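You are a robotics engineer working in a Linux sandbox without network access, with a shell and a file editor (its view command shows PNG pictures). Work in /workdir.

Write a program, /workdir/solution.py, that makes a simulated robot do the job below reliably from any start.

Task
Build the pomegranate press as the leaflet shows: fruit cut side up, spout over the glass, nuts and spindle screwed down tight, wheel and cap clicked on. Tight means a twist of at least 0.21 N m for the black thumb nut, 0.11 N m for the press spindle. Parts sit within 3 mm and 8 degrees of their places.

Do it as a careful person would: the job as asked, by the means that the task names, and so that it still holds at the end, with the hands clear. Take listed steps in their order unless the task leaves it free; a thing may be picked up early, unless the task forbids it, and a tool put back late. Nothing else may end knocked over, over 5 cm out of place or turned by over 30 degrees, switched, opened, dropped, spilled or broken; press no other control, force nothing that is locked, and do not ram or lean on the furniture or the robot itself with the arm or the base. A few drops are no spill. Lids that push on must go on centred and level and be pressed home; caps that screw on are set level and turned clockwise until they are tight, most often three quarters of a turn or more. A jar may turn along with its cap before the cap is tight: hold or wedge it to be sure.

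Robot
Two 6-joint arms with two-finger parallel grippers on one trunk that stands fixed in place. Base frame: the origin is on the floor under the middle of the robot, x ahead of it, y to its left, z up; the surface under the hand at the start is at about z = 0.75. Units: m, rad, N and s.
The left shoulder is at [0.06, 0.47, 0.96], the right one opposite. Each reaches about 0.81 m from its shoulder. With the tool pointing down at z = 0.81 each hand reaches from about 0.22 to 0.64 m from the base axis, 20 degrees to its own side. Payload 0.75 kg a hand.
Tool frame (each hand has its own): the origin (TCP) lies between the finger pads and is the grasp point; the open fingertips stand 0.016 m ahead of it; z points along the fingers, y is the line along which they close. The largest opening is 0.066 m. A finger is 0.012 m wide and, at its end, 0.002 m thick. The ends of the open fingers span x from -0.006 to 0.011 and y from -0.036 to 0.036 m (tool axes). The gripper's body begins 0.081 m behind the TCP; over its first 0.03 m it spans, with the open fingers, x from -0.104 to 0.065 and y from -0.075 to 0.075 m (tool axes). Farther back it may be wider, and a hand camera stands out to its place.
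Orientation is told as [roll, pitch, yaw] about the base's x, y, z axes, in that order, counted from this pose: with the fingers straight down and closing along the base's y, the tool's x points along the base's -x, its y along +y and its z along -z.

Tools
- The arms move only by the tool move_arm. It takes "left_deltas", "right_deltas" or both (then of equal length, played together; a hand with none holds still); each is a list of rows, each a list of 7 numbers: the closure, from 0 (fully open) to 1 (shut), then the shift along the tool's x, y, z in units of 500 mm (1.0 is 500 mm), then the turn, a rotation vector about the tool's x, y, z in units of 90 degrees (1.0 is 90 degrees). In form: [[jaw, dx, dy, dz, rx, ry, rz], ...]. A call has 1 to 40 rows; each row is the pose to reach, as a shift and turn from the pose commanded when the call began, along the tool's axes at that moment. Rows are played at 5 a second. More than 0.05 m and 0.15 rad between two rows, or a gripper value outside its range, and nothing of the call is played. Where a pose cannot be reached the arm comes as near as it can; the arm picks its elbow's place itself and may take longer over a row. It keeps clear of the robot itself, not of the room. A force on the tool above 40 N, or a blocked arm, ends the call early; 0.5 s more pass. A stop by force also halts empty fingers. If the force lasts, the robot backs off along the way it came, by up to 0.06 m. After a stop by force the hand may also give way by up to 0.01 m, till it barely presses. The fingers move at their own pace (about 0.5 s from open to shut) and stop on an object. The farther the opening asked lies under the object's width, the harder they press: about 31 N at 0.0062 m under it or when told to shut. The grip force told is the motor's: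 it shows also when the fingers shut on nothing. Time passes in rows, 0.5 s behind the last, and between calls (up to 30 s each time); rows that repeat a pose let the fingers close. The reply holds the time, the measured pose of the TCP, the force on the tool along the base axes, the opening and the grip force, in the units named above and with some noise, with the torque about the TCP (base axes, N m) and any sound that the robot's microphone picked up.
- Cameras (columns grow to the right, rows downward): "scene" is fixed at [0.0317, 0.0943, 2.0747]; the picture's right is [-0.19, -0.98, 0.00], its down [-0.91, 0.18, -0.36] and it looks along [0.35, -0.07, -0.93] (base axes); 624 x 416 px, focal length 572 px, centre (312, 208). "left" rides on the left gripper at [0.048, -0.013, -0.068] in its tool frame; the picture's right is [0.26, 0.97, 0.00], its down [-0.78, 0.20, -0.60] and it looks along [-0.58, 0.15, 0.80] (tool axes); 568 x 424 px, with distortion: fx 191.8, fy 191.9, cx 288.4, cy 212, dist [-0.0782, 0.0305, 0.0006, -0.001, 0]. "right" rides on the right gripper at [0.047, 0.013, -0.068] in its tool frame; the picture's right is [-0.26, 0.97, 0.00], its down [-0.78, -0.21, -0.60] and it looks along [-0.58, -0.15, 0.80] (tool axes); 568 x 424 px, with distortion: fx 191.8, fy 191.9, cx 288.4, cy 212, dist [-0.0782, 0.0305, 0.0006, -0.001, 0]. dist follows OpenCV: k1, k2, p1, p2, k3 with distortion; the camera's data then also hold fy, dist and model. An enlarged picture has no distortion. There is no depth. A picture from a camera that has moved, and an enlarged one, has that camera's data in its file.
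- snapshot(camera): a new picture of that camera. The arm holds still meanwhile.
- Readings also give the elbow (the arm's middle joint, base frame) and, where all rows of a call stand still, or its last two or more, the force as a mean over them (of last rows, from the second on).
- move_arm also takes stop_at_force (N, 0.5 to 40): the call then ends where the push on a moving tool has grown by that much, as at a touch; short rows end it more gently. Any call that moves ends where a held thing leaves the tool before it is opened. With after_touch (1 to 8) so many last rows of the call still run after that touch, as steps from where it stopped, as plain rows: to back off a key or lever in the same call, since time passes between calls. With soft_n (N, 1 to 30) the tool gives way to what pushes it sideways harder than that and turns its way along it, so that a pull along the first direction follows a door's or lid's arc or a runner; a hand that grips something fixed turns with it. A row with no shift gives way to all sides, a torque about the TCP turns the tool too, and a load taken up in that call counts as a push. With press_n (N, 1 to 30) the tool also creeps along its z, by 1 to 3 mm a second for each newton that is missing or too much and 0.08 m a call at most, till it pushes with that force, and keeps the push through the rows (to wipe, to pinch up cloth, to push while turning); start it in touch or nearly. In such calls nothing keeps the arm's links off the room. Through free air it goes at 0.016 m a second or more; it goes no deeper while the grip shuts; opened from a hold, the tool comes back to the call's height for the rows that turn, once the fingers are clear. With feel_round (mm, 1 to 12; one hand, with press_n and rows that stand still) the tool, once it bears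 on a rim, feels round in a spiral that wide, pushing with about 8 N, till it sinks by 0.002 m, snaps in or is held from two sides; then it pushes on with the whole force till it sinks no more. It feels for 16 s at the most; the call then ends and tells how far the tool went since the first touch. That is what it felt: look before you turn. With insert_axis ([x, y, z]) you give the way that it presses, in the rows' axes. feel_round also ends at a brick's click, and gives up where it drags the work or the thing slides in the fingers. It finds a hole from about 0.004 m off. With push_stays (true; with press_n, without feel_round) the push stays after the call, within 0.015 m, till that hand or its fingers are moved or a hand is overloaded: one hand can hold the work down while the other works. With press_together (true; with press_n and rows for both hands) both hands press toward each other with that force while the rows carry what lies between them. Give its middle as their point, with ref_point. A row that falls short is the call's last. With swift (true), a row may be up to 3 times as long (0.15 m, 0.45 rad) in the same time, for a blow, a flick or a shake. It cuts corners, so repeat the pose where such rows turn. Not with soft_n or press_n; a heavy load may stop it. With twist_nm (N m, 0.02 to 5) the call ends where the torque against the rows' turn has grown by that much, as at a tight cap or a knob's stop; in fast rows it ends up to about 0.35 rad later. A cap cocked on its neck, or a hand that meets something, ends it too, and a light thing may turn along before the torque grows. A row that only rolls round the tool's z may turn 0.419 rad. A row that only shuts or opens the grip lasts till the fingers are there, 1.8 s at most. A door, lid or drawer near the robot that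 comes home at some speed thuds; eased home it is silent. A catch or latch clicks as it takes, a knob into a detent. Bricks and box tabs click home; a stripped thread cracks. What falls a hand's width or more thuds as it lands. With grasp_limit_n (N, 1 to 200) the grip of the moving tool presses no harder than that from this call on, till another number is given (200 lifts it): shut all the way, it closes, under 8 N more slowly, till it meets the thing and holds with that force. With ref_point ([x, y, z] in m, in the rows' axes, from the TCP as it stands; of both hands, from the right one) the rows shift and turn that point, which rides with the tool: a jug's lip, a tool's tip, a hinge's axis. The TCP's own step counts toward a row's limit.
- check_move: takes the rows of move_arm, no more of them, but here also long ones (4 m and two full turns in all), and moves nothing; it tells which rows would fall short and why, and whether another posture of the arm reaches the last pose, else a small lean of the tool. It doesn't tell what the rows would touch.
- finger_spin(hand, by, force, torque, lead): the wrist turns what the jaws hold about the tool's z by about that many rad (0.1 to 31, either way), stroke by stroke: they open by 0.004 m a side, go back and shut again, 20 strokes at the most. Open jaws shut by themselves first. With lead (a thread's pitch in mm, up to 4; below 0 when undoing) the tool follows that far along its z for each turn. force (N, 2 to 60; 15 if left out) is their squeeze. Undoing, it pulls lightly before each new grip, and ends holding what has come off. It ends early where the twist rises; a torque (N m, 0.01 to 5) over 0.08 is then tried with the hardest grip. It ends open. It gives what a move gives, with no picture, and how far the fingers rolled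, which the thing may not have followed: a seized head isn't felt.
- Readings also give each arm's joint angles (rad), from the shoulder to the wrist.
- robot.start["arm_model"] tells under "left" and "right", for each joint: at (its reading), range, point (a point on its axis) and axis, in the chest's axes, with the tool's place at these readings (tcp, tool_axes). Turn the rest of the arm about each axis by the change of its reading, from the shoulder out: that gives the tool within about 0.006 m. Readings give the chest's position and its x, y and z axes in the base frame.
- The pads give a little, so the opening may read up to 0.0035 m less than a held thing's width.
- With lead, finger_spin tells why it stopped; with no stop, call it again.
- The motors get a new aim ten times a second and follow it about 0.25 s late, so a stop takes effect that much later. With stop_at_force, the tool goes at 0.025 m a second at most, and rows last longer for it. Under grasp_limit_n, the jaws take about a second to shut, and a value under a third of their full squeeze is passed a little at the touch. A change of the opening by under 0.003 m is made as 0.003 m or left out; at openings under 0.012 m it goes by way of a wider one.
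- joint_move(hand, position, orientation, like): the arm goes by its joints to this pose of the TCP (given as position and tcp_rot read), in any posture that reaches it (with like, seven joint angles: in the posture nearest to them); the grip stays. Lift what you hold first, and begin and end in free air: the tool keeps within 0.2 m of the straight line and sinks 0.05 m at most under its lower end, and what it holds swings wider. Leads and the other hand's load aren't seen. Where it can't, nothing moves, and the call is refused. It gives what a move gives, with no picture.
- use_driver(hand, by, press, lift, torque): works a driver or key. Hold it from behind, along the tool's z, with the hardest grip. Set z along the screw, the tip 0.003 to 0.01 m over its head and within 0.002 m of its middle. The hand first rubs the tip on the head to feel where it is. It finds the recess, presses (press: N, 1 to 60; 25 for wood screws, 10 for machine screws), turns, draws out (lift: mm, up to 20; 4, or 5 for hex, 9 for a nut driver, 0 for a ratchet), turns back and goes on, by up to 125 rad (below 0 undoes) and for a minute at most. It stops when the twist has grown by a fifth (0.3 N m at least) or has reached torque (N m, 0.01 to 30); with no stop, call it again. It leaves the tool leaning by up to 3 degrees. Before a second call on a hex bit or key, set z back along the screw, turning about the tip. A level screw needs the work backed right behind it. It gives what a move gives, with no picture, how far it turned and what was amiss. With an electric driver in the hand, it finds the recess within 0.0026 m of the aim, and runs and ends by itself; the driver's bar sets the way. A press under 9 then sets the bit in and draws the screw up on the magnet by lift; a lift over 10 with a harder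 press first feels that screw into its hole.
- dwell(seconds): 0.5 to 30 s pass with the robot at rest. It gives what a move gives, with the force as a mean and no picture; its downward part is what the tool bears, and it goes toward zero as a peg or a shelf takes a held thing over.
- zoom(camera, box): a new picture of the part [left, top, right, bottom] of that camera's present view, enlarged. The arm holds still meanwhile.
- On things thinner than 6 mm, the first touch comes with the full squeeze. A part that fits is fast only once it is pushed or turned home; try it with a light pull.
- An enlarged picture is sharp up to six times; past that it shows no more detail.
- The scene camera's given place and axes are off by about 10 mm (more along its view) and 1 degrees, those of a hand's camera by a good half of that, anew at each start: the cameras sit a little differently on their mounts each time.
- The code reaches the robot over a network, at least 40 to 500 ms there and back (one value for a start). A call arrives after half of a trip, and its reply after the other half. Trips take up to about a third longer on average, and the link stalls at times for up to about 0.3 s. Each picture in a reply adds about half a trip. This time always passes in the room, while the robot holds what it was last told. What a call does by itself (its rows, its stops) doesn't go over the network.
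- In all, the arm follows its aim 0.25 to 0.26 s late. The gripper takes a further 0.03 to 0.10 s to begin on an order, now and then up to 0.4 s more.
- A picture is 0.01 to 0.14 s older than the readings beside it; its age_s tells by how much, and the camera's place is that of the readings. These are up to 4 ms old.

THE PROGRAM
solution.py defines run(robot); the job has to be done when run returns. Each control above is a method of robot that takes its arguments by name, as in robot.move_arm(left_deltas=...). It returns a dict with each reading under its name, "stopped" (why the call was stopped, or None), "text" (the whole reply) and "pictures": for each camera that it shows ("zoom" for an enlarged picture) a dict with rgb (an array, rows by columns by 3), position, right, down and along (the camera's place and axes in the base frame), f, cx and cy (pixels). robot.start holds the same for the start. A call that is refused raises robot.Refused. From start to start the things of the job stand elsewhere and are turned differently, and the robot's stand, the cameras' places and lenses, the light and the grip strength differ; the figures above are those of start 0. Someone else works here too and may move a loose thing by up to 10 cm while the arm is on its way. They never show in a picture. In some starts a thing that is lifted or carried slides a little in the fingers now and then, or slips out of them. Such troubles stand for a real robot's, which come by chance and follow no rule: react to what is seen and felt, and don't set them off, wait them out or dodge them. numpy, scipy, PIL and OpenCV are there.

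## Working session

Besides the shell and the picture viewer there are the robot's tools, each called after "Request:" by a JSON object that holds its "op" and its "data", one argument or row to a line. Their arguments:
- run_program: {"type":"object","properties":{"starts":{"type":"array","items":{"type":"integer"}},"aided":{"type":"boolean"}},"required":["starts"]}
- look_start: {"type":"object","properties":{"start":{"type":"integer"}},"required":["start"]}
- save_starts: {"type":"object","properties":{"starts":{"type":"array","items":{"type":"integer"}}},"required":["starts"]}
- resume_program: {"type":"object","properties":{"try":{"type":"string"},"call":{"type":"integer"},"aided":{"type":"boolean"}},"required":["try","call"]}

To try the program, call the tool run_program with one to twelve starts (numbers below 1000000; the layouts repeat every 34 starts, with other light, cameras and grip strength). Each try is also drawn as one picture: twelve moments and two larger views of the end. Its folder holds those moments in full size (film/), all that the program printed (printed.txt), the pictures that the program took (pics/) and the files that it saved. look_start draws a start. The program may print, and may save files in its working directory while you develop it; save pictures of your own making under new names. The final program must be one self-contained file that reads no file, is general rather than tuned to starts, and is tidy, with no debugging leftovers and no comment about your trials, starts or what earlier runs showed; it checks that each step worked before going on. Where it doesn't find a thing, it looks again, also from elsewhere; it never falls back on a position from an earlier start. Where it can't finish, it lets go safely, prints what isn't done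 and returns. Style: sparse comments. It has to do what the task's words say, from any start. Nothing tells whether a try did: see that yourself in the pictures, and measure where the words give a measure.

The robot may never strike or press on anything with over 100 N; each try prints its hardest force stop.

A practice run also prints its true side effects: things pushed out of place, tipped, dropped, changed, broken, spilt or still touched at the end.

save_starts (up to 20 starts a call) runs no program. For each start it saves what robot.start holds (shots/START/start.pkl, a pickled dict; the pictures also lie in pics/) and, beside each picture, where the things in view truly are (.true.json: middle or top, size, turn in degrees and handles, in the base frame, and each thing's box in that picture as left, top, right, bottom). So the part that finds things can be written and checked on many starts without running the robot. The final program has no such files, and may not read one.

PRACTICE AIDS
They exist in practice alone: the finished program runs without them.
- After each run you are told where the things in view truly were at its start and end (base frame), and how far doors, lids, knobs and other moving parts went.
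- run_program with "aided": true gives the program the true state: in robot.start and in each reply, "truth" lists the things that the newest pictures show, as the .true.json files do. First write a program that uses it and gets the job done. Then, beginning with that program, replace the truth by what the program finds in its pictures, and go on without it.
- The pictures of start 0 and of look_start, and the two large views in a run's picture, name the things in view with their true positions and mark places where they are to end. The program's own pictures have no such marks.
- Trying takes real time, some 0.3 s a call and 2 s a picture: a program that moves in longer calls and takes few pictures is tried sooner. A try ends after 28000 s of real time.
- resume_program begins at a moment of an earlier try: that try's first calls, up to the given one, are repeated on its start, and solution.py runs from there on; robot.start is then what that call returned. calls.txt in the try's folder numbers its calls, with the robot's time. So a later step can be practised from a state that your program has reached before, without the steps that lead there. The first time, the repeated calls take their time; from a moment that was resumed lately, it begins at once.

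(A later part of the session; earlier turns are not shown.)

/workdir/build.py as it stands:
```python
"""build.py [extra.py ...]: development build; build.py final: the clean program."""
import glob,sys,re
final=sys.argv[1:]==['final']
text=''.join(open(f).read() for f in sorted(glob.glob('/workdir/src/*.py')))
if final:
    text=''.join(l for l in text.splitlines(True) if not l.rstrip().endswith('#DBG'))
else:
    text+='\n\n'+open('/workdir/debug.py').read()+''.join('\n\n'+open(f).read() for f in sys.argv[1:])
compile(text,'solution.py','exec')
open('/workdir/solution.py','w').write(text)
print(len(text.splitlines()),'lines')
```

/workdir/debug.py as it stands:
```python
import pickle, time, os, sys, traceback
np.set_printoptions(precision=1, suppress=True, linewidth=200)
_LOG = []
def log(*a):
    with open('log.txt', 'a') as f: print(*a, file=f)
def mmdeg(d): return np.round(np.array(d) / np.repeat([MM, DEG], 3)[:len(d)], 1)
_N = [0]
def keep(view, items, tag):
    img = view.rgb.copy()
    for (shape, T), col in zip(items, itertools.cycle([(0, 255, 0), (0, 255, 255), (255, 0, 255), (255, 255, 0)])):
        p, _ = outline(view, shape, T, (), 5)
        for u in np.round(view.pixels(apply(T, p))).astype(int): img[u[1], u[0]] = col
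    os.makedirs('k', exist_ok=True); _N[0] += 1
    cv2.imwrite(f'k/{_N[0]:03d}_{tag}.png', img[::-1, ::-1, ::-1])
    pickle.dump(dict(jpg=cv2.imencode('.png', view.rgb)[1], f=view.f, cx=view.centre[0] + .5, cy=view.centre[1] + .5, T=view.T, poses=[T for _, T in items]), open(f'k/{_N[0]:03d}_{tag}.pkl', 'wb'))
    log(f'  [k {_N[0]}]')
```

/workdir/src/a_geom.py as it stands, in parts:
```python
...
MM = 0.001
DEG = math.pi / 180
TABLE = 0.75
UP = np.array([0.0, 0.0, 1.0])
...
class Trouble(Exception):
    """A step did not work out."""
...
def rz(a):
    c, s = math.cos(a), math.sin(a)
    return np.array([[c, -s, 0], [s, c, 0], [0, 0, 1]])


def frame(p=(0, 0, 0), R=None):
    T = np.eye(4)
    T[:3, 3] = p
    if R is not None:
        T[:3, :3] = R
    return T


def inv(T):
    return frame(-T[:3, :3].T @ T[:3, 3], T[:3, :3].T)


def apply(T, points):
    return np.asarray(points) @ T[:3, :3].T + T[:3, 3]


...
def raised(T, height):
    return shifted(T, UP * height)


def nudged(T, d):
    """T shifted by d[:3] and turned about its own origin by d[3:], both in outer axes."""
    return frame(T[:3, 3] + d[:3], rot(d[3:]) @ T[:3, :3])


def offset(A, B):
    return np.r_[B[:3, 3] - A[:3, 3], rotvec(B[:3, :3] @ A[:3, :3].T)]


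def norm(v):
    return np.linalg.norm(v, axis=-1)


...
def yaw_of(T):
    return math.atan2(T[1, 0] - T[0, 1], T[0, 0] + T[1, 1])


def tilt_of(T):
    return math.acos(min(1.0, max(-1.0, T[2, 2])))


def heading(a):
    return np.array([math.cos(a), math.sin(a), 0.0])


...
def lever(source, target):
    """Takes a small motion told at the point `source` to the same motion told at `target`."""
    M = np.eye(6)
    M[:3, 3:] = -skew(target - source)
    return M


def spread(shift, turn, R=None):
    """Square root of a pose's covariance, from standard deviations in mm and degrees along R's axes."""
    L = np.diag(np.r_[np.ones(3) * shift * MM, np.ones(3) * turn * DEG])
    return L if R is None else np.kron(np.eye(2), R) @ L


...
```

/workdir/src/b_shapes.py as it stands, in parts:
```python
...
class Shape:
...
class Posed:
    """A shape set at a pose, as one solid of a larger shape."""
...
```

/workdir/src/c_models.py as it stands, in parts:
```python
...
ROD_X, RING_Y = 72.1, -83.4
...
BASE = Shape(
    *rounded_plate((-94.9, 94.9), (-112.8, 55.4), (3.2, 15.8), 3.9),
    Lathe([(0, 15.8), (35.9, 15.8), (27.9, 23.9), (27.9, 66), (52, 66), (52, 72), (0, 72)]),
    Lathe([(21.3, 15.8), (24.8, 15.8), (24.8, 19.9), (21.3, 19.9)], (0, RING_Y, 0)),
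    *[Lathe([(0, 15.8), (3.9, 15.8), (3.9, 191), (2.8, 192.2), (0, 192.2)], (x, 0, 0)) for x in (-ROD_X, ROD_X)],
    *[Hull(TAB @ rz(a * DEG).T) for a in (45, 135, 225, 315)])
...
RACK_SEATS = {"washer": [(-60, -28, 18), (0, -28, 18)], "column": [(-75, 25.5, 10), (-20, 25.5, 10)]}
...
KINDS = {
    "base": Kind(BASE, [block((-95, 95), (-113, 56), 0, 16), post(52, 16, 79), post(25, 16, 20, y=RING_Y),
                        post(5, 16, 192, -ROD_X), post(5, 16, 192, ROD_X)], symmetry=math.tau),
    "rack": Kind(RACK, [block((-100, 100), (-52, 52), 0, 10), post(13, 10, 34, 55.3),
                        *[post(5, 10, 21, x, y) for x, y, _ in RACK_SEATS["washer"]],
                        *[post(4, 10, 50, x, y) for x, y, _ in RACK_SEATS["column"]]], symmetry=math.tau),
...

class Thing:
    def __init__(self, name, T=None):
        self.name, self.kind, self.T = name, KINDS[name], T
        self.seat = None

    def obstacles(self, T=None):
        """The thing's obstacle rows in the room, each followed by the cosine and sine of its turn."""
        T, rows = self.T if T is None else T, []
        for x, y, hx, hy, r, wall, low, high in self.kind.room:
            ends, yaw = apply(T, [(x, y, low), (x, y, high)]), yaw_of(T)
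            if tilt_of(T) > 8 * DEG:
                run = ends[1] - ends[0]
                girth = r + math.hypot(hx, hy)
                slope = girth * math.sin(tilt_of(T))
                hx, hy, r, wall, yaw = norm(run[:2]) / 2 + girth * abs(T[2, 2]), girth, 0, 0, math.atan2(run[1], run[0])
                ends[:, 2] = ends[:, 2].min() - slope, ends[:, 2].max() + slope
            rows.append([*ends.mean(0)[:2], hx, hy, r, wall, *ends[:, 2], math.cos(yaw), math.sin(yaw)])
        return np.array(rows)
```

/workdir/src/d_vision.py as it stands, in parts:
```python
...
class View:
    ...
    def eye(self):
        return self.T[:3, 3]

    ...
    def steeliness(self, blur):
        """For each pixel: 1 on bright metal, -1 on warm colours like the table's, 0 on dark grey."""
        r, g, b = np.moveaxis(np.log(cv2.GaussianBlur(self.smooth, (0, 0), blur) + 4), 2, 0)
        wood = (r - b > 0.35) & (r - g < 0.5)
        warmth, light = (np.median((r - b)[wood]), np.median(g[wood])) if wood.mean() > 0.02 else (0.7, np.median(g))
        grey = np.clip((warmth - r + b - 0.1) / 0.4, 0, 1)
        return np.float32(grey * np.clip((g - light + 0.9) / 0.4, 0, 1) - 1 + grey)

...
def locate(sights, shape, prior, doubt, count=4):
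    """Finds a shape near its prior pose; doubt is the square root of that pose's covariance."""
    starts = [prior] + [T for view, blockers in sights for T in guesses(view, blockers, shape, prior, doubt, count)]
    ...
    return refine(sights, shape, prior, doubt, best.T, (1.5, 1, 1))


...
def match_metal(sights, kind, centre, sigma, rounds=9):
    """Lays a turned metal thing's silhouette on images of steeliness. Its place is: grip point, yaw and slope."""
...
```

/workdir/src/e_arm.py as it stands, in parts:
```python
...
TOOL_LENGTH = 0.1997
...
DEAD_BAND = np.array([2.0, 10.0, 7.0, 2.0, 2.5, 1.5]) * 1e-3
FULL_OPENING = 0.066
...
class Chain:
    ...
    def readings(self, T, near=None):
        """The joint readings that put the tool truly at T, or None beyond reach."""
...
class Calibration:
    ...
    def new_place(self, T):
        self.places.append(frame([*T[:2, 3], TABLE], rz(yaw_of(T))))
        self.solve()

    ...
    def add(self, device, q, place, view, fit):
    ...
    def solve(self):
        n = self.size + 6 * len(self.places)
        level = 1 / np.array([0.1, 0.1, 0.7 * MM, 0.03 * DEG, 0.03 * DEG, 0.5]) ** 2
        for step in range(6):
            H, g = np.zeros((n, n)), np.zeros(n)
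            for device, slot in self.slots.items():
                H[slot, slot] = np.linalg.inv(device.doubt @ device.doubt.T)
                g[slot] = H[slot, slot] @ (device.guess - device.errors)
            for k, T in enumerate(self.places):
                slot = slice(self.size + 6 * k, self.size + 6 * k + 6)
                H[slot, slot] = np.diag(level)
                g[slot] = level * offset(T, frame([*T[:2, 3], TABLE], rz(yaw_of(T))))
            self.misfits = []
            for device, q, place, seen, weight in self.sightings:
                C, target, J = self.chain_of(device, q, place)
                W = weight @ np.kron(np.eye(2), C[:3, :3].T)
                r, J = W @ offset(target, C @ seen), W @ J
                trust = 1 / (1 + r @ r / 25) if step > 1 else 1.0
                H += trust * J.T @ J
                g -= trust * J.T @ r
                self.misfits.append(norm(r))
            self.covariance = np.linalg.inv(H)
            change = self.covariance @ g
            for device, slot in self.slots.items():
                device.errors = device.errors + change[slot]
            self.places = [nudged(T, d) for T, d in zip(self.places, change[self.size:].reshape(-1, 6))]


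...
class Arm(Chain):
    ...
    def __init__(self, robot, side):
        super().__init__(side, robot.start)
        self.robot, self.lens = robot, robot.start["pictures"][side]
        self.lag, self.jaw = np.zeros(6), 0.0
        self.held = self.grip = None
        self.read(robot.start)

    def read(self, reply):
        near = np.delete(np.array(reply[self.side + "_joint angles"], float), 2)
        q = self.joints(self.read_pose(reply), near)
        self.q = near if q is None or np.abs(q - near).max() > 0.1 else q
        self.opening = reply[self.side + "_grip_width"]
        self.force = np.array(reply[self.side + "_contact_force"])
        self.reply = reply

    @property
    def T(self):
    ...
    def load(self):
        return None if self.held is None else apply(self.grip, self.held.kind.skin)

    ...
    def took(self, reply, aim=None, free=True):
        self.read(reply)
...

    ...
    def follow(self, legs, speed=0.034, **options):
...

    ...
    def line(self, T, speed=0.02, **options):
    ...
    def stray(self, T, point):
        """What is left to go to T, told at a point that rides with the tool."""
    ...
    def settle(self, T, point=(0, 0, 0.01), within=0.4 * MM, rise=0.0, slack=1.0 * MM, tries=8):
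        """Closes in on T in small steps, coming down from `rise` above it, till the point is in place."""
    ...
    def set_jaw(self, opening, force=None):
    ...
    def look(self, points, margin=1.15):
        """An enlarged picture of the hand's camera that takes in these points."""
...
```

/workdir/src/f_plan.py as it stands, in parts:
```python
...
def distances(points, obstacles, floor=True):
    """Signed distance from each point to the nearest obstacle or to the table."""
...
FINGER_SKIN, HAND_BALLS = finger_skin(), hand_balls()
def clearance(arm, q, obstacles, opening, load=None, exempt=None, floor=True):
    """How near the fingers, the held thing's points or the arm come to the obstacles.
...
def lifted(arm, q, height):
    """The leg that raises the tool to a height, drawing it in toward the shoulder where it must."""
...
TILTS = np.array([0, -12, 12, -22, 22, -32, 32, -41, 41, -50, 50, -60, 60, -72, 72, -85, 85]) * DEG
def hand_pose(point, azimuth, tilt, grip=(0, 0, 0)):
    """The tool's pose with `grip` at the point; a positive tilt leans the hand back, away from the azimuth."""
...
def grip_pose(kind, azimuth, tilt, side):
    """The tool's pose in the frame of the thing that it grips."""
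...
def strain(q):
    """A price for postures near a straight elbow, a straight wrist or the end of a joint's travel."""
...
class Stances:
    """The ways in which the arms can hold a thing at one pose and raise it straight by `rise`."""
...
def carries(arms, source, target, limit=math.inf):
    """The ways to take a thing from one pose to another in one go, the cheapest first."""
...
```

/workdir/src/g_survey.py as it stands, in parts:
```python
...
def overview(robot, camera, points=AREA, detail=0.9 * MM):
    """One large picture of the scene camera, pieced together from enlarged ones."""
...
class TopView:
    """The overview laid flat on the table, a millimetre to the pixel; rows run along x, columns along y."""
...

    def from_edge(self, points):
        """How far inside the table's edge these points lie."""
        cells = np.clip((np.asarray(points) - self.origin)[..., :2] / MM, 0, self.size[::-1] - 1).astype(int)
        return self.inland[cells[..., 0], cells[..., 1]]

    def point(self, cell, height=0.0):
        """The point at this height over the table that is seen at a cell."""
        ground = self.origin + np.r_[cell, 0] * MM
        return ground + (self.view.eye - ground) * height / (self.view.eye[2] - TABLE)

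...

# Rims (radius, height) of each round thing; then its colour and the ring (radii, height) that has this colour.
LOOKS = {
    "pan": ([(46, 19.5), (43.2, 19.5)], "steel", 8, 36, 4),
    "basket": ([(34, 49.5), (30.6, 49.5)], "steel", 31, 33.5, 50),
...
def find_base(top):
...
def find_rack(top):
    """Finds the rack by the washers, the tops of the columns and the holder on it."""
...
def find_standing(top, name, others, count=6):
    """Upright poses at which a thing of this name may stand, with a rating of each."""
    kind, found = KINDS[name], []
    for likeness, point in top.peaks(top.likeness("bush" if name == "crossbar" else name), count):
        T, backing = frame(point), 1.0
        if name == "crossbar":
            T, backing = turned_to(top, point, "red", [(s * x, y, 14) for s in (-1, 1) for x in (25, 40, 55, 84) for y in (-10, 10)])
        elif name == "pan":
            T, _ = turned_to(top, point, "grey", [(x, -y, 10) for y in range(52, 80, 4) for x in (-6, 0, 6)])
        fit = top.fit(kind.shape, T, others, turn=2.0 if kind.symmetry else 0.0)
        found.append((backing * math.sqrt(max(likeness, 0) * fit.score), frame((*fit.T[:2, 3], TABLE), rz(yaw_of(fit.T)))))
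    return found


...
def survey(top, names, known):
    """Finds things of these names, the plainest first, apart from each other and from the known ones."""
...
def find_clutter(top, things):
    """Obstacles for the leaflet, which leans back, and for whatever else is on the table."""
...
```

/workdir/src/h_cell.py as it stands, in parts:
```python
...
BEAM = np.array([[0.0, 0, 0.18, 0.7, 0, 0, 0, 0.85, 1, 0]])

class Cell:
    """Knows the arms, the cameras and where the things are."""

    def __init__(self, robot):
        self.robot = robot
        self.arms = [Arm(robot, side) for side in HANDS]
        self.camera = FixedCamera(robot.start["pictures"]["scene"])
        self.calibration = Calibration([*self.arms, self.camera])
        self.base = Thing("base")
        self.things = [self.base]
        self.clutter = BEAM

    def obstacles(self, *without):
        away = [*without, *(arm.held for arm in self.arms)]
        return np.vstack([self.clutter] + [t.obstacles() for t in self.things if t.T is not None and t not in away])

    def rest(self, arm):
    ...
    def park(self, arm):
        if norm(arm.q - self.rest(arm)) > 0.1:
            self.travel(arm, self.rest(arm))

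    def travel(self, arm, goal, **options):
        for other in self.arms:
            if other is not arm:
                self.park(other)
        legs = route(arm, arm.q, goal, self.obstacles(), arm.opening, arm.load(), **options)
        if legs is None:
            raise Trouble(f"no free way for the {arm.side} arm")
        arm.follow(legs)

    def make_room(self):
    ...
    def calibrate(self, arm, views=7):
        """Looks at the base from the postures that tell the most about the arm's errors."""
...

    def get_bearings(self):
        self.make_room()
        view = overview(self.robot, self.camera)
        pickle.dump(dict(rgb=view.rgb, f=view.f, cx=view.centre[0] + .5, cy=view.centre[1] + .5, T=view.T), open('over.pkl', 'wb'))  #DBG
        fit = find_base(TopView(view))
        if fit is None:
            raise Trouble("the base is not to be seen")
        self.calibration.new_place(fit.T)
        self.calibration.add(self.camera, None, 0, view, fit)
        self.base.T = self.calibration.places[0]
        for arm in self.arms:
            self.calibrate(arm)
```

```bash
cd /workdir && python - <<'EOF'
p='/workdir/src/h_cell.py';s=open(p).read()
a=s.index('    def get_bearings')
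s=s[:a]+'''    def get_bearings(self):
        self.make_room()
        view = overview(self.robot, self.camera)
        fit = find_base(TopView(view))
        if fit is None:
            raise Trouble("the base is not to be seen")
        self.calibration.new_place(fit.T)
        self.calibration.add(self.camera, None, 0, view, fit)
        self.base.T = self.calibration.places[0]
        for arm in self.arms:
            self.calibrate(arm)
        self.rack = Thing("rack")
        self.things += [self.rack] + [Thing(name) for name in PARTS]
        top = self.look_over()
        self.rack.T = level(find_rack(top).T)
        for name, seats in RACK_SEATS.items():
            for thing, at in zip(self.named(name), seats):
                thing.mount(self.rack, frame(np.array(at) * MM))
        self.take_stock(top)

    def named(self, name):
        return [thing for thing in self.things if thing.name == name]

    def look_over(self):
        for arm in self.arms:
            self.park(arm)
        view = overview(self.robot, self.camera)
        keep(view, [], "over")  #DBG
        return TopView(view)

    def take_stock(self, top):
        """Finds all the loose parts anew."""
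        loose = [t for t in self.things if t.name in PARTS and t.parent is None and t.holder is None]
        known = [t for t in self.things if t not in loose and t.holder is None]
        found = survey(top, [t.name for t in loose], known)
        self.clutter = np.vstack([BEAM, find_clutter(top, known + found)])
        self.edge = Edge(top)
        for thing in loose:
            match = next((t for t in found if t.name == thing.name), None)
            thing.T = match and match.T
            found = [t for t in found if t is not match]

    def blockers(self, arm, *skip):
        return arm.blockers() + [(t.kind.shape, t.T) for t in self.things if t.T is not None and t not in skip]

    def aim(self, arm, thing, margin):
        corners = apply(thing.T, thing.kind.skin)
        return arm.look(np.vstack([corners + d for d in np.r_[np.eye(3), -np.eye(3)] * margin]), 1.05)

    def sight(self, arm, thing, shift, turn, view=None, axes=None):
        """Fits a thing to a picture of the hand's camera; shift and turn tell how sure its pose is."""
        view = view or self.aim(arm, thing, 2.5 * max(shift) * MM)
        doubt = lever(apply(thing.T, (0, 0, thing.kind.at)), thing.T[:3, 3]) @ spread(shift, turn, axes)
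        fit = locate([(view, self.blockers(arm, thing))], thing.kind.shape, thing.T, doubt)
        keep(view, [(thing.kind.shape, fit.T)], thing.name)  #DBG
        log(f"  sight {thing.name} score {fit.score:.2f} n {fit.count} surprise {fit.surprise:.1f} {mmdeg(offset(thing.T, fit.T))}")  #DBG
        return fit

    def sight_press(self, arm, shift=2.0, turn=0.4, views=(), skip=()):
        """Measures the base, with all that is built on it, where the hand's camera sees it now."""
        built = [t for t in self.things if t.parent is self.base and t not in skip]
        shape = Shape(*BASE.solids, *[Posed(t.kind.shape, t.pose) for t in built])
        views = [self.aim(arm, self.base, 2 * shift * MM), *views]
        blockers = self.blockers(arm, self.base, *built)
        prior, middle = level(self.base.T), self.base.T[:3, 3] + 0.1 * UP
        doubt = lever(middle, prior[:3, 3]) @ spread([shift, shift, 2], [0.4, 0.4, turn])
        fit = locate([(view, blockers) for view in views], shape, prior, doubt, 2)
        keep(views[0], [(shape, fit.T)], "press")  #DBG
        log(f"  sight press score {fit.score:.2f} n {fit.count} surprise {fit.surprise:.1f} {mmdeg(offset(prior, fit.T))}")  #DBG
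        if fit.score < 0.25:
            raise Missing("the press is not where it was")
        self.base.T = fit.T
'''
s=s.replace('''

class Cell:''','''PARTS = ["glass", "strainer", "pan", "disc", "fruit", "basket", "plate", "column", "column", "crossbar",
         "washer", "washer", "nut", "nut", "spindle", "wheel", "cap"]


class Missing(Trouble):
    """A thing is not where it was thought to be."""


class Cell:''')
s=s.replace('''        away = [*without, *(arm.held for arm in self.arms)]
        return np.vstack([self.clutter] + [t.obstacles() for t in self.things if t.T is not None and t not in away])''','''        standing = [t for t in self.things if t.T is not None and t.holder is None and t not in without]
        return np.vstack([self.clutter] + [t.obstacles() for t in standing])''')
s=s.replace("        self.clutter = BEAM\n","        self.clutter, self.rack, self.edge = BEAM, None, None\n")
open(p,'w').write(s)

p='/workdir/src/g_survey.py';s=open(p).read()
a=s.index('    def from_edge');b=s.index('    def point(self')
s=s[:a]+s[b:]
s=s.replace('''

# Rims (radius''','''

class Edge:
    """Tells how far inside the table's edge points lie."""

    def __init__(self, top):
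        self.origin, self.inland = top.origin, top.inland[::2, ::2].copy()

    def __call__(self, points):
        cells = np.clip((points - self.origin)[..., :2] / (2 * MM), 0, np.array(self.inland.shape) - 1).astype(int)
        return self.inland[cells[..., 0], cells[..., 1]]


# Rims (radius''')
s=s.replace("frame((*fit.T[:2, 3], TABLE), rz(yaw_of(fit.T)))","level(fit.T)")
open(p,'w').write(s)

p='/workdir/src/a_geom.py';s=open(p).read()
s=s.replace('''def heading(a):''','''def level(T, height=TABLE):
    return frame((*T[:2, 3], height), rz(yaw_of(T)))


def heading(a):''')
open(p,'w').write(s)

p='/workdir/src/c_models.py';s=open(p).read()
s=s.replace('''class Thing:
    def __init__(self, name, T=None):
        self.name, self.kind, self.T = name, KINDS[name], T
        self.seat = None
''','''class Thing:
    """A thing whose pose is kept in the room's frame or in that of its parent: another thing or an arm."""

    def __init__(self, name, T=None):
        self.name, self.kind, self.pose, self.parent = name, KINDS[name], T, None

    @property
    def T(self):
        return self.pose if self.parent is None else self.parent.T @ self.pose

    @T.setter
    def T(self, T):
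        self.pose = T if self.parent is None else inv(self.parent.T) @ T

    @property
    def holder(self):
        return None if self.parent is None or isinstance(self.parent, Thing) else self.parent

    def mount(self, parent, pose=None):
        T = self.T
        self.parent, self.pose = parent, pose
        if pose is None:
            self.T = T
''')
open(p,'w').write(s)

p='/workdir/src/e_arm.py';s=open(p).read()
s=s.replace("self.held = self.grip = None","self.held = None").replace("apply(self.grip, self.held.kind.skin)","apply(self.held.pose, self.held.kind.skin)")
s=s.replace('''        self.places.append(frame([*T[:2, 3], TABLE], rz(yaw_of(T))))''','''        self.places.append(level(T))''')
s=s.replace("level = 1 / np.array","flat = 1 / np.array").replace("np.diag(level)","np.diag(flat)").replace("level * offset(T, frame([*T[:2, 3], TABLE], rz(yaw_of(T))))","flat * offset(T, level(T))")
s=s.replace('''        self.reply = reply
''','''        self.reply = reply
        log(f"    {self.side} {self.T[:3, 3] * 1e3} w {self.opening * 1e3:.1f} F {self.force} {said(reply)}")  #DBG
''')
open(p,'w').write(s)
EOF
cat > src/i_skills.py <<'EOF'


# ---------------------------------------------------------------- taking and setting down

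HOVER = 6 * MM


class Handler(Cell):
    """Takes things and sets them down."""

    def lookout(self, arm, T, height):
        """Joint readings for a look from this high over a pose of the tool."""
        q = arm.readings(T)
        if q is None:
            raise Trouble("a pose is out of reach")
        for share in (1, 0.5):
            leg, _ = lifted(arm, q, T[2, 3] + share * height)
            if leg:
                return leg[-1]
        return q

    def find_close(self, arm, thing):
        """Measures a thing that is about to be taken; tells how far it is from where it was thought to be."""
        before = thing.T
        if tilt_of(before) > 20 * DEG:
            return self.find_lying_close(arm, thing)
        turn = 3 if thing.kind.symmetry else 0.01
        lean = 0.3 if thing.parent is None else 1.5
        fit = self.sight(arm, thing, [5, 5, 1.5], [lean, lean, turn])
        if fit.score < 0.25:
            raise Missing(f"the {thing.name} is not where it was")
        thing.T = fit.T if thing.parent else level(fit.T, fit.T[2, 3])
        return norm(offset(before, fit.T)[:2])

    def find_lying_close(self, arm, thing):
        kind, before = thing.kind, thing.T
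        view = self.aim(arm, thing, 0.015)
        centre = [*apply(before, (0, 0, kind.at)), math.atan2(before[1, 2], before[0, 2]), math.asin(before[2, 2])]
        fit = match_metal([(view, view.steeliness(2.5))], kind, centre, [5 * MM, 5 * MM, 3 * MM, 8 * DEG, 6 * DEG])
        keep(view, [(kind.shape, fit.T)], thing.name)  #DBG
        log(f"  lying {thing.name} score {fit.score:.2f} tilt {tilt_of(fit.T) / DEG:.0f} {mmdeg(offset(before, fit.T))}")  #DBG
        if fit.score < 0.3:
            raise Missing(f"the {thing.name} is not where it was")
        thing.T = fit.T
        return norm(offset(before, fit.T)[:2])

    def grasp(self, arm, thing, grip):
        """Brings the open fingers round a thing."""
        kind = thing.kind
        G = grip_pose(kind, *grip)
        over = thing.obstacles()[:, 7].max() - (thing.T @ G)[2, 3] + 0.022
        if arm.jaw > 0:
            arm.set_jaw(FULL_OPENING)
        self.travel(arm, self.lookout(arm, thing.T @ G, over + 0.015 + 0.03 * max(grip[1], 0)))
        if self.find_close(arm, thing) > 0.012:
            raise Trouble(f"the {thing.name} has shifted")
        goal = thing.T @ G
        arm.set_jaw(kind.open)
        for T in (raised(goal, over - 0.002), raised(goal, over - 0.008)):
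            if arm.readings(T, arm.q) is not None:
                arm.line(T)
                break
        arm.settle(level_with(goal, arm.T), within=1.0 * MM, slack=4 * MM, tries=3)
        arm.line(raised(goal, 1.0 * MM), 0.008)
        arm.settle(goal, within=0.8 * MM, tries=3)

    def pick(self, arm, thing, grip):
        kind, rise = thing.kind, self.rise_of(thing)
        log(f"pick {thing.name} {arm.side} az {grip[0] / DEG:.0f} tilt {grip[1] / DEG:.0f} {grip[2]}")  #DBG
        self.grasp(arm, thing, grip)
        arm.set_jaw(0, kind.force)
        if not kind.width - 5 * MM < arm.opening < kind.width + 5 * MM:
            arm.set_jaw(kind.open)
            self.withdraw(arm, thing)
            raise Missing(f"the fingers did not close on the {thing.name}")
        thing.mount(arm)
        thing.pose[1, 3] -= apply(thing.pose, rz(grip[0]) @ (0, grip[2] * kind.aside, kind.at))[1]
        arm.held = thing
        arm.line(raised(arm.T, rise), 0.008)

    def rise_of(self, thing):
        """How far a thing has to go straight up to come free."""
        if thing.parent is self.rack:
            return (0.045 if thing.name == "column" else 0.008) + HOVER
        return 0.012

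    def withdraw(self, arm, thing):
        height = thing.obstacles()[:, 7].max() + 0.022
        for T in (raised(arm.T, max(height - arm.T[2, 3], 0.005)), raised(arm.T, 0.012)):
            if arm.readings(T, arm.q) is not None:
                return arm.line(T, 0.012)

    def sight_held(self, arm):
        thing = arm.held
        view = self.aim(arm, thing, 8 * MM)
        fit = self.sight(arm, thing, [1.5, 0.5, 1.5], [3 if thing.kind.aside else 1, 3, 1.5], view, arm.T[:3, :3])
        if fit.score < 0.2:
            raise Trouble(f"the {thing.name} does not sit in the fingers as it should")
        thing.T = fit.T
        return view

    def release(self, arm, parent):
        thing, arm.held = arm.held, None
        thing.mount(parent)
        arm.set_jaw(thing.kind.open)
        arm.lag = np.clip(arm.lag, -DEAD_BAND, DEAD_BAND)
        self.withdraw(arm, thing)
        arm.set_jaw(FULL_OPENING)

    def sink(self, arm, goal, depth, speed, **options):
        """Lowers the tool toward `depth` under the goal; tells how far above the goal it has stayed."""
        leg = arm.leg(arm.q, raised(goal, -depth))
        if leg is None:
            raise Trouble("the way down is out of reach")
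        arm.follow([leg], speed, free=False, **options)
        log(f"  sink {mmdeg(-arm.stray(goal, (0, 0, 0.01)))}")  #DBG
        return arm.T[2, 3] - goal[2, 3]

    def set_down(self, arm, T):
        """Stands the held thing on the table."""
        thing = arm.held
        self.travel(arm, self.lookout(arm, raised(T, 0.012) @ inv(thing.pose), 0.015))
        self.sight_held(arm)
        goal = T @ inv(thing.pose)
        arm.line(raised(goal, 5 * MM), 0.012)
        self.sink(arm, goal, 3.5 * MM, 0.003)
        self.release(arm, None)
        thing.T = level(thing.T)

    def fit_in(self, arm, seat, turn):
        """Lowers the held thing into its seat on the press."""
        thing = arm.held

        def tool(height):
            return raised(self.base.T @ seat.pose() @ frame(R=rz(turn)), height) @ inv(thing.pose)

        for attempt in range(4):
            self.travel(arm, self.lookout(arm, tool(seat.rise + HOVER), 0.025), gap=0.012 if attempt == 0 else 0.0)
            self.sight_press(arm, views=[self.sight_held(arm)])
            foot = thing.pose[:3, 3]
            arm.line(tool(seat.rise + HOVER), 0.012)
            arm.settle(tool(seat.rise + 1.5 * MM), foot, within=seat.play, rise=HOVER)
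            entry = max(seat.rise - 9 * MM, 0)
            if self.sink(arm, tool(entry), 0 if entry else 3 * MM, 0.003) < (4.5 * MM if entry else 2.5 * MM):
                if not entry or self.sink(arm, tool(0), 3 * MM, 0.006, stop_at_force=14) < 2.5 * MM:
                    return
            arm.line(tool(seat.rise + HOVER), 0.008)
        raise Trouble(f"the {thing.name} does not go into its place")

    def check_seated(self, arm, thing, seat):
        """Measures a thing that has been let go on the press; tells whether it sits as it should."""
        leg, _ = lifted(arm, arm.q, arm.T[2, 3] + 0.025)
        if leg:
            arm.follow([leg])
        wanted = seat.pose()
        thing.pose = level(frame(wanted[:3, 3], thing.pose[:3, :3]), wanted[2, 3])
        self.sight_press(arm, skip=[thing])
        fit = self.sight(arm, thing, [2, 2, 2], [1.5, 1.5, 2 if thing.kind.symmetry else 0.01])
        thing.T = fit.T
        error = offset(wanted, thing.pose)
        log(f"seated {thing.name} {mmdeg(error)[:3]} tilt {tilt_of(thing.pose) / DEG:.1f}")  #DBG
        return fit.score > 0.2 and norm(error[:3]) < 2.7 * MM and tilt_of(thing.pose) < 5 * DEG

    def spots(self, thing, near, avoid=None, count=10):
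        """Free places on the table for a thing, well apart, the nearest to a point first."""
        grid = np.array([(x, y, TABLE + 5 * MM) for x in np.arange(0.26, 0.66, 0.01) for y in np.arange(-0.42, 0.5, 0.01)])
        others = self.obstacles(thing) if avoid is None else np.vstack([self.obstacles(thing), avoid])
        others[:, 6], radius = 0, thing.kind.radius
        room = distances(grid, others, floor=False) - radius
        good = (room > 0.016) & (self.edge(grid) > min(radius, 0.05) + 0.012)
        price = norm(grid[:, :2] - near[:2]) + 3 * np.maximum(0.04 - room, 0)
        found = []
        for k in np.argsort(price):
            if good[k] and len(found) < count and all(norm(grid[k] - spot) > 0.045 for spot in found):
                found.append(grid[k])
        return [frame((*spot[:2], TABLE), rz(yaw_of(thing.T) if thing.kind.symmetry else 0)) for spot in found]

    def stances(self, thing, T, rise, any_turn=False):
        return Stances(thing, T, rise, self.obstacles(thing), any_turn)

    def move_over(self, carry, thing, spot):
        self.pick(carry.arm, thing, carry.grip)
        self.set_down(carry.arm, spot @ frame(R=rz(carry.turn)))
EOF
cat > src/j_drag.py <<'EOF'


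# ---------------------------------------------------------------- pulling the base within reach

def between(A, B, share):
    return nudged(A, offset(A, B) * share)


class Mover(Handler):
    """Clears the way and slides the base to where a hand can stand upright over its screws."""

    def headroom(self, T):
        """How much reach is to spare for turning the spindle and both nuts with an upright hand."""
        spare = []
        for x, height in ((0, 0.252), (-ROD_X * MM, 0.225), (ROD_X * MM, 0.225)):
            wrist = apply(T, (x, 0, height + TOOL_LENGTH))
            spare.append(max(0.599 - norm(wrist - arm.shoulder) for arm in self.arms))
        return min(spare)

    def sweep(self, goal):
        rows = np.array([self.base.obstacles(between(self.base.T, goal, s))[0] for s in np.linspace(0, 1, 12)])
        rows[:, 6:8] = 0, 2
        return rows

    def in_the_way(self, goal, margin=0.012):
        rows = self.sweep(goal)
        loose = [t for t in self.things if t is not self.base and t.parent is None and t.T is not None]
        return [t for t in loose if distances(apply(t.T, t.kind.skin), rows, floor=False).min() < margin]

    def choose_stand(self):
        options, now = [], yaw_of(self.base.T)
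        for x, y in itertools.product(np.arange(0.33, 0.52, 0.008), np.arange(-0.2, 0.28, 0.008)):
            T = frame((x, y, TABLE), rz(math.copysign(math.pi / 2, math.sin(now))))
            spare = self.headroom(T)
            if spare > 2 * MM and self.edge(apply(T, self.base.kind.skins[0])).min() > 3 * MM:
                moved = self.in_the_way(T)
                if self.rack not in moved:
                    options.append((len(moved) + 25 * abs(y) + 3 * math.exp(-spare / 0.004), x, y, T))
        if not options:
            raise Trouble("there is no room for the base within reach")
        return min(options, key=lambda option: option[:3])[3]

    def put_aside(self, thing, avoid):
        source, options = self.stances(thing, thing.T, self.rise_of(thing)), []
        for spot in self.spots(thing, thing.T[:3, 3], avoid):
            ways = carries(self.arms, source, self.stances(thing, spot, 0.02))
            options += [(way.price + 6 * norm(spot[:2, 3] - thing.T[:2, 3]), way, spot) for way in ways[:1]]
        if not options:
            raise Trouble(f"there is no place to put the {thing.name} aside")
        _, way, spot = min(options, key=lambda option: option[0])
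        self.move_over(way, thing, spot)

    def rod_grips(self, arm, goal):
        """Poses of the tool on the rod of its side, in the base's frame, that serve all the way; the best first."""
        x = max((-ROD_X * MM, ROD_X * MM), key=lambda x: -arm.sign * apply(self.base.T, (x, 0, 0))[1])
        poses, others, options = [between(self.base.T, goal, s) for s in (0, 0.33, 0.67, 1)], self.obstacles(self.base), []
        for height, tilt, azimuth in itertools.product((0.1, 0.125, 0.15), TILTS, np.arange(24) * math.tau / 24):
            G, price, q = hand_pose((x, 0, height), azimuth, tilt, (2.5 * MM, 0, 9 * MM)), 0, None
            for T in poses:
                q = arm.readings(T @ G, q)
                if q is None or arm.readings(raised(T @ G, 0.215 - height), q) is None:
                    break
                rows = self.base.obstacles(T)
                gap = clearance(arm, q, np.vstack([others, rows]), 0.036)
                if gap < 6 * MM:
                    break
                price = max(price, strain(q) + 4 * math.exp(-gap / 0.008))
            else:
                options.append((price + 25 * height + 0.5 * abs(tilt), G))
        return sorted(options, key=lambda option: option[0])[:40]

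    def drag(self, goal):
        def apart(A, B):
            a, b = (apply(G, HAND_BALLS[:, :3]) for G in (A, B))
            return (norm(a[:, None] - b) - HAND_BALLS[:, 3:] - HAND_BALLS[:, 3]).min() > 0.012

        pairs = itertools.product(*[self.rod_grips(arm, goal) for arm in self.arms])
        pairs = [(p + r, A, B) for (p, A), (r, B) in pairs if apart(A, B)]
        if not pairs:
            raise Trouble("the hands cannot reach the rods of the base")
        grips = dict(zip(self.arms, min(pairs, key=lambda pair: pair[0])[1:]))
        start = self.base.T
        for arm, G in grips.items():
            over = 0.215 - G[2, 3]
            self.travel(arm, arm.readings(raised(self.base.T @ G, over)), alone=arm is self.arms[0])
            self.sight_press(arm, 5, 2)
            arm.set_jaw(0.036)
            arm.line(raised(self.base.T @ G, over - 0.005))
            arm.line(self.base.T @ G)
            arm.settle(self.base.T @ G, within=1 * MM, slack=2 * MM, tries=3)
        for arm in self.arms:
            arm.set_jaw(0, 200)
        try:
            if any(not 3 * MM < arm.opening < 11 * MM for arm in self.arms):
                raise Missing("the fingers did not close on the rods")
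            self.haul(goal)
        finally:
            for arm in self.arms:
                arm.set_jaw(0.036)
                arm.lag = np.clip(arm.lag, -DEAD_BAND, DEAD_BAND)
            for arm, G in grips.items():
                arm.line(raised(arm.T, 0.215 - G[2, 3]))
                arm.set_jaw(FULL_OPENING)
        self.park(self.arms[1])
        self.travel(self.arms[0], self.lookout(self.arms[0], hand_pose(self.base.T[:3, 3] + (-0.05, 0.05, 0.22), -0.5, 0), 0.04))
        self.sight_press(self.arms[0], 6, 3)

    def haul(self, goal):
        holds = [inv(self.base.T) @ arm.T for arm in self.arms]
        for _ in range(3):
            start = self.base.T
            count = int(max(norm(offset(start, goal)[:3]) / 0.006, norm(offset(start, goal)[3:]) / 0.02)) + 1
            for steps in np.array_split(np.r_[np.arange(1, count + 1), count] / count, count // 38 + 1):
                rows, aims = {}, []
                for arm, hold in zip(self.arms, holds):
                    path = [arm.readings(between(start, goal, s) @ hold, arm.q) for s in steps]
                    if any(q is None for q in path):
                        raise Trouble("the base cannot be pulled that far")
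                    rows[arm.side + "_deltas"], aim = arm.rows(path)
                    aims.append(aim)
                reply = self.robot.move_arm(**rows)
                for arm, aim in zip(self.arms, aims):
                    arm.took(reply, aim, False)
                    arm.lag = arm.lag if reply["stopped"] else aim - arm.q
                ends = [(apply(start @ hold, (0, 0, 0.009)), apply(arm.T, (0, 0, 0.009))) for arm, hold in zip(self.arms, holds)]
                (a, b), (c, d) = ends
                turn = math.atan2((d - b)[1], (d - b)[0]) - math.atan2((c - a)[1], (c - a)[0])
                self.base.T = level(frame((b + d) / 2, rz(turn)) @ frame(-(a + c) / 2) @ start)
                if reply["stopped"]:
                    raise Trouble(f"the base does not slide: {reply['stopped']}")
            log(f"  hauled {mmdeg(offset(goal, self.base.T))}")  #DBG
            left = offset(self.base.T, goal)
            if norm(left[:2]) < 2.5 * MM:
                return
            goal = nudged(goal, left * (1, 1, 0, 0, 0, 1))
            return

    def bring_base_near(self):
        while self.headroom(self.base.T) < 0:
            goal = self.choose_stand()
            log(f"stand {goal[:2, 3] * 1e3} way {[t.name for t in self.in_the_way(goal)]}")  #DBG
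            blocking = self.in_the_way(goal)
            if blocking:
                self.put_aside(blocking[0], self.sweep(goal))
            else:
                self.drag(goal)
            checkpoint(self)  #DBG
EOF
cat > src/k_job.py <<'EOF'


# ---------------------------------------------------------------- the job

class Seat:
    """A part's place on the base (mm), how far above it the part begins to engage, and the aim it needs there.

    `over` names the parts on which it is centred, wherever they have come to sit.
    """

    def __init__(self, name, at, rise, play, over=()):
        self.name, self.at, self.rise, self.play, self.over = name, np.array(at) * MM, rise * MM, play * MM, over
        self.guides = []

    def pose(self):
        centres = [thing.pose[:2, 3] for thing in self.guides]
        return frame((*(np.mean(centres, 0) if centres else self.at[:2]), self.at[2]))


def seats():
    return [Seat("glass", (0, RING_Y, 15.8), 4.2, 0.5),
            Seat("strainer", (0, RING_Y, 45.8), 12, 0.6, ["glass"]),
            Seat("pan", (0, 0, 72), 7, 0.5),
            Seat("disc", (0, 0, 76), 7, 0.5, ["pan"]),
            Seat("fruit", (0, 0, 85), 3, 0.4, ["disc"]),
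            Seat("basket", (0, 0, 76), 35, 0.5, ["disc", "fruit"]),
            Seat("plate", (0, 0, 111.2), 15, 0.5, ["basket"]),
            *[Seat("column", (x, 0, 15.8), 176.4, 0.4) for x in (-ROD_X, ROD_X)],
            Seat("crossbar", (0, 0, 155.8), 36.4, 0.4),
            *[Seat("washer", (x, 0, 169.8), 22.4, 0.4) for x in (-ROD_X, ROD_X)],
            *[Seat("nut", (x, 0, 173.8), 18.4, 0.4) for x in (-ROD_X, ROD_X)],
            Seat("spindle", (0, 0, 144), 38, 0.5, ["crossbar"]),
            Seat("wheel", (0, 0, 198), 11, 0.4, ["spindle"]),
            Seat("cap", (0, 0, 211), 7, 0.4, ["wheel"])]


class Builder(Mover):
    def __init__(self, robot):
        super().__init__(robot)
        self.to_do = seats()

    def plan(self, seat):
        """The thing for a seat, the way to take it, and the spot where it changes hands or grip, if it has to."""
        loose = [t for t in self.named(seat.name) if t.parent is not self.base and t.T is not None]
        if not loose:
            raise Missing(f"the {seat.name} is not to be seen")
        goal, options = self.base.T @ seat.pose(), []
        ends = {t: (self.stances(t, t.T, self.rise_of(t)), self.stances(t, goal, seat.rise + HOVER + 2 * MM)) for t in loose}
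        for thing, (source, target) in ends.items():
            options += [(way.price, thing, way, None) for way in carries(self.arms, source, target)[:1]]
        if min([9] + [option[0] for option in options]) > 5:
            for thing, (source, target) in ends.items():
                for spot in self.spots(thing, goal[:3, 3]):
                    stop = self.stances(thing, spot, 0.02)
                    onward = carries(self.arms, stop, target)[:1]
                    for first, second in itertools.product(onward and carries(self.arms, source, stop)[:1], onward):
                        options.append((2 + max(first.price, second.price) + 0.3 * min(first.price, second.price), thing, first, spot))
        if not options:
            raise Trouble(f"no way is found to bring the {seat.name} to its place")
        log(f"plan {seat.name} {sorted((round(o[0], 1), o[3] is None) for o in options)[:4]}")  #DBG
        return min(options, key=lambda option: option[0])[1:]

    def install(self, seat):
        seat.guides = [self.named(name)[0] for name in seat.over]
        thing, way, spot = self.plan(seat)
        if spot is not None:
            self.move_over(way, thing, spot)
            return False
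        self.pick(way.arm, thing, way.grip)
        self.fit_in(way.arm, seat, way.turn)
        self.release(way.arm, self.base)
        if not self.check_seated(way.arm, thing, seat):
            raise Trouble(f"the {thing.name} does not sit right")
        return True

    def build(self):
        if self.rack is None:
            self.get_bearings()
            checkpoint(self)  #DBG
        self.bring_base_near()
        while self.to_do:
            if self.install(self.to_do[0]):
                self.to_do.pop(0)
            checkpoint(self)  #DBG
EOF
python - <<'EOF'
p='/workdir/src/h_cell.py';s=open(p).read()
s=s.replace('''    def travel(self, arm, goal, **options):
        for other in self.arms:
            if other is not arm:
                self.park(other)
''','''    def travel(self, arm, goal, alone=True, **options):
        for other in self.arms:
            if alone and other is not arm:
                self.park(other)
''')
s=s.replace("            self.travel(arm, self.rest(arm))","            self.travel(arm, self.rest(arm), False)")
open(p,'w').write(s)
p='/workdir/src/i_skills.py';s=open(p).read()
s=s.replace("arm.settle(level_with(goal, arm.T), within","arm.settle(raised(goal, arm.T[2, 3] - goal[2, 3]), within")
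open(p,'w').write(s)
EOF
cat >> debug.py <<'EOF'
def said(reply):
    return ' | '.join(l for l in reply['text'].split('\n') if l and not l.startswith(('left', 'right', 'chest', 'time', 'truth', 'The picture')))[:300]
class Counted:
    def __init__(s, robot, n=0): s.r, s.n, s.start, s.Refused, s.truth = robot, n, robot.start, robot.Refused, None
    def __getattr__(s, k):
        f = getattr(s.r, k)
        def call(**a):
            s.n += 1
            r = f(**a); s.truth = r.get('truth') or s.truth
            return r
        return call
class _P(pickle.Pickler):
    def persistent_id(s, o):
        if isinstance(o, Counted): return 'robot'
        if isinstance(o, Kind): return [k for k in KINDS if KINDS[k] is o][0]
        if isinstance(o, type) and o.__name__ in globals() and globals()[o.__name__] is o and o.__module__ == Thing.__module__: return 'class ' + o.__name__
def checkpoint(cell):
    log(f'=== checkpoint {cell.robot.n} cpu {time.process_time():.0f} next {cell.to_do[0].name if cell.to_do else None}')
    with open(f'state{cell.robot.n}.pkl', 'wb') as f: _P(f).dump(cell)
def restore(path, robot):
    class U(pickle.Unpickler):
        def persistent_load(s, k): return robot if k == 'robot' else globals()[k[6:]] if k.startswith('class ') else KINDS[k]
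    return U(open(path, 'rb')).load()
def begin(robot):
    if robot.start['time_s'] > 1:
        run_, n = open('/workdir/resume.txt').read().split()
        c = restore(f'/workdir/runs/{run_}/state{n}.pkl', Counted(robot, int(n)))
        c.to_do = seats()[len(seats()) - len(c.to_do):]
        return c
    return Builder(Counted(robot))
EOF
cat > m_run.py <<'EOF'
def run(robot):
    c = begin(robot)
    try:
        c.build()
    except Exception:
        log(traceback.format_exc())
EOF
python build.py m_run.py
```

```text
2060 lines
```

Request:
{"op": "run_program", "data": {
  "starts": [0]
}}

```text
start 0: the program ran to its end; ended at 219 s after 134 calls; force stops 0; side effects: none; picture: runs/013_start0/film.png
truly, at the start (base frame, m): red press base middle [0.505, 0.005, 0.846], turned -95.0 degrees; small juice glass middle [0.382, 0.265, 0.771], turned 33.0 degrees; small steel strainer middle [0.345, -0.037, 0.761], turned 24.0 degrees; steel juice pan middle [0.503, 0.194, 0.76], turned -165.0 degrees; white drain disc middle [0.73, 0.274, 0.754], turned 107.0 degrees; pomegranate half middle [0.371, 0.162, 0.763], turned 133.0 degrees; perforated press basket middle [0.358, 0.353, 0.775], turned -76.0 degrees; black press plate middle [0.496, 0.364, 0.765], turned 66.0 degrees; red crossbar middle [0.399, -0.231, 0.763], turned -78.0 degrees; press column middle [0.527, -0.154, 0.83], turned -89.0 degrees; brass washer middle [0.474, -0.17, 0.77], turned -89.0 degrees; press column middle [0.528, -0.209, 0.83], turned -89.0 degrees; brass washer middle [0.475, -0.23, 0.77], turned -89.0 degrees; black thumb nut middle [0.609, -0.141, 0.758], turned -152.0 degrees; black thumb nut middle [0.312, -0.152, 0.758], turned 76.0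 degrees; press spindle middle [0.618, -0.278, 0.762], turned 153.0 degrees
truly, at the end (base frame, m): red press base middle [0.464, 0.006, 0.846], turned -91.0 degrees; small juice glass middle [0.382, 0.265, 0.771], turned 33.0 degrees; small steel strainer middle [0.337, -0.206, 0.761], turned 23.0 degrees; steel juice pan middle [0.503, 0.194, 0.76], turned -165.0 degrees; white drain disc middle [0.73, 0.274, 0.754], turned 107.0 degrees; pomegranate half middle [0.371, 0.162, 0.763], turned 133.0 degrees; perforated press basket middle [0.358, 0.353, 0.775], turned -76.0 degrees; black press plate middle [0.496, 0.364, 0.765], turned 66.0 degrees; red crossbar middle [0.399, -0.231, 0.763], turned -78.0 degrees; press column middle [0.527, -0.154, 0.83], turned -89.0 degrees; brass washer middle [0.474, -0.17, 0.77], turned -89.0 degrees; press column middle [0.528, -0.209, 0.83], turned -89.0 degrees; brass washer middle [0.475, -0.23, 0.77], turned -89.0 degrees; black thumb nut middle [0.609, -0.141, 0.758], turned -152.0 degrees; black thumb nut middle [0.312, -0.152, 0.758], turned 76.0 degrees; press spindle middle [0.618, -0.278, 0.762], turned 153.0 degrees
```

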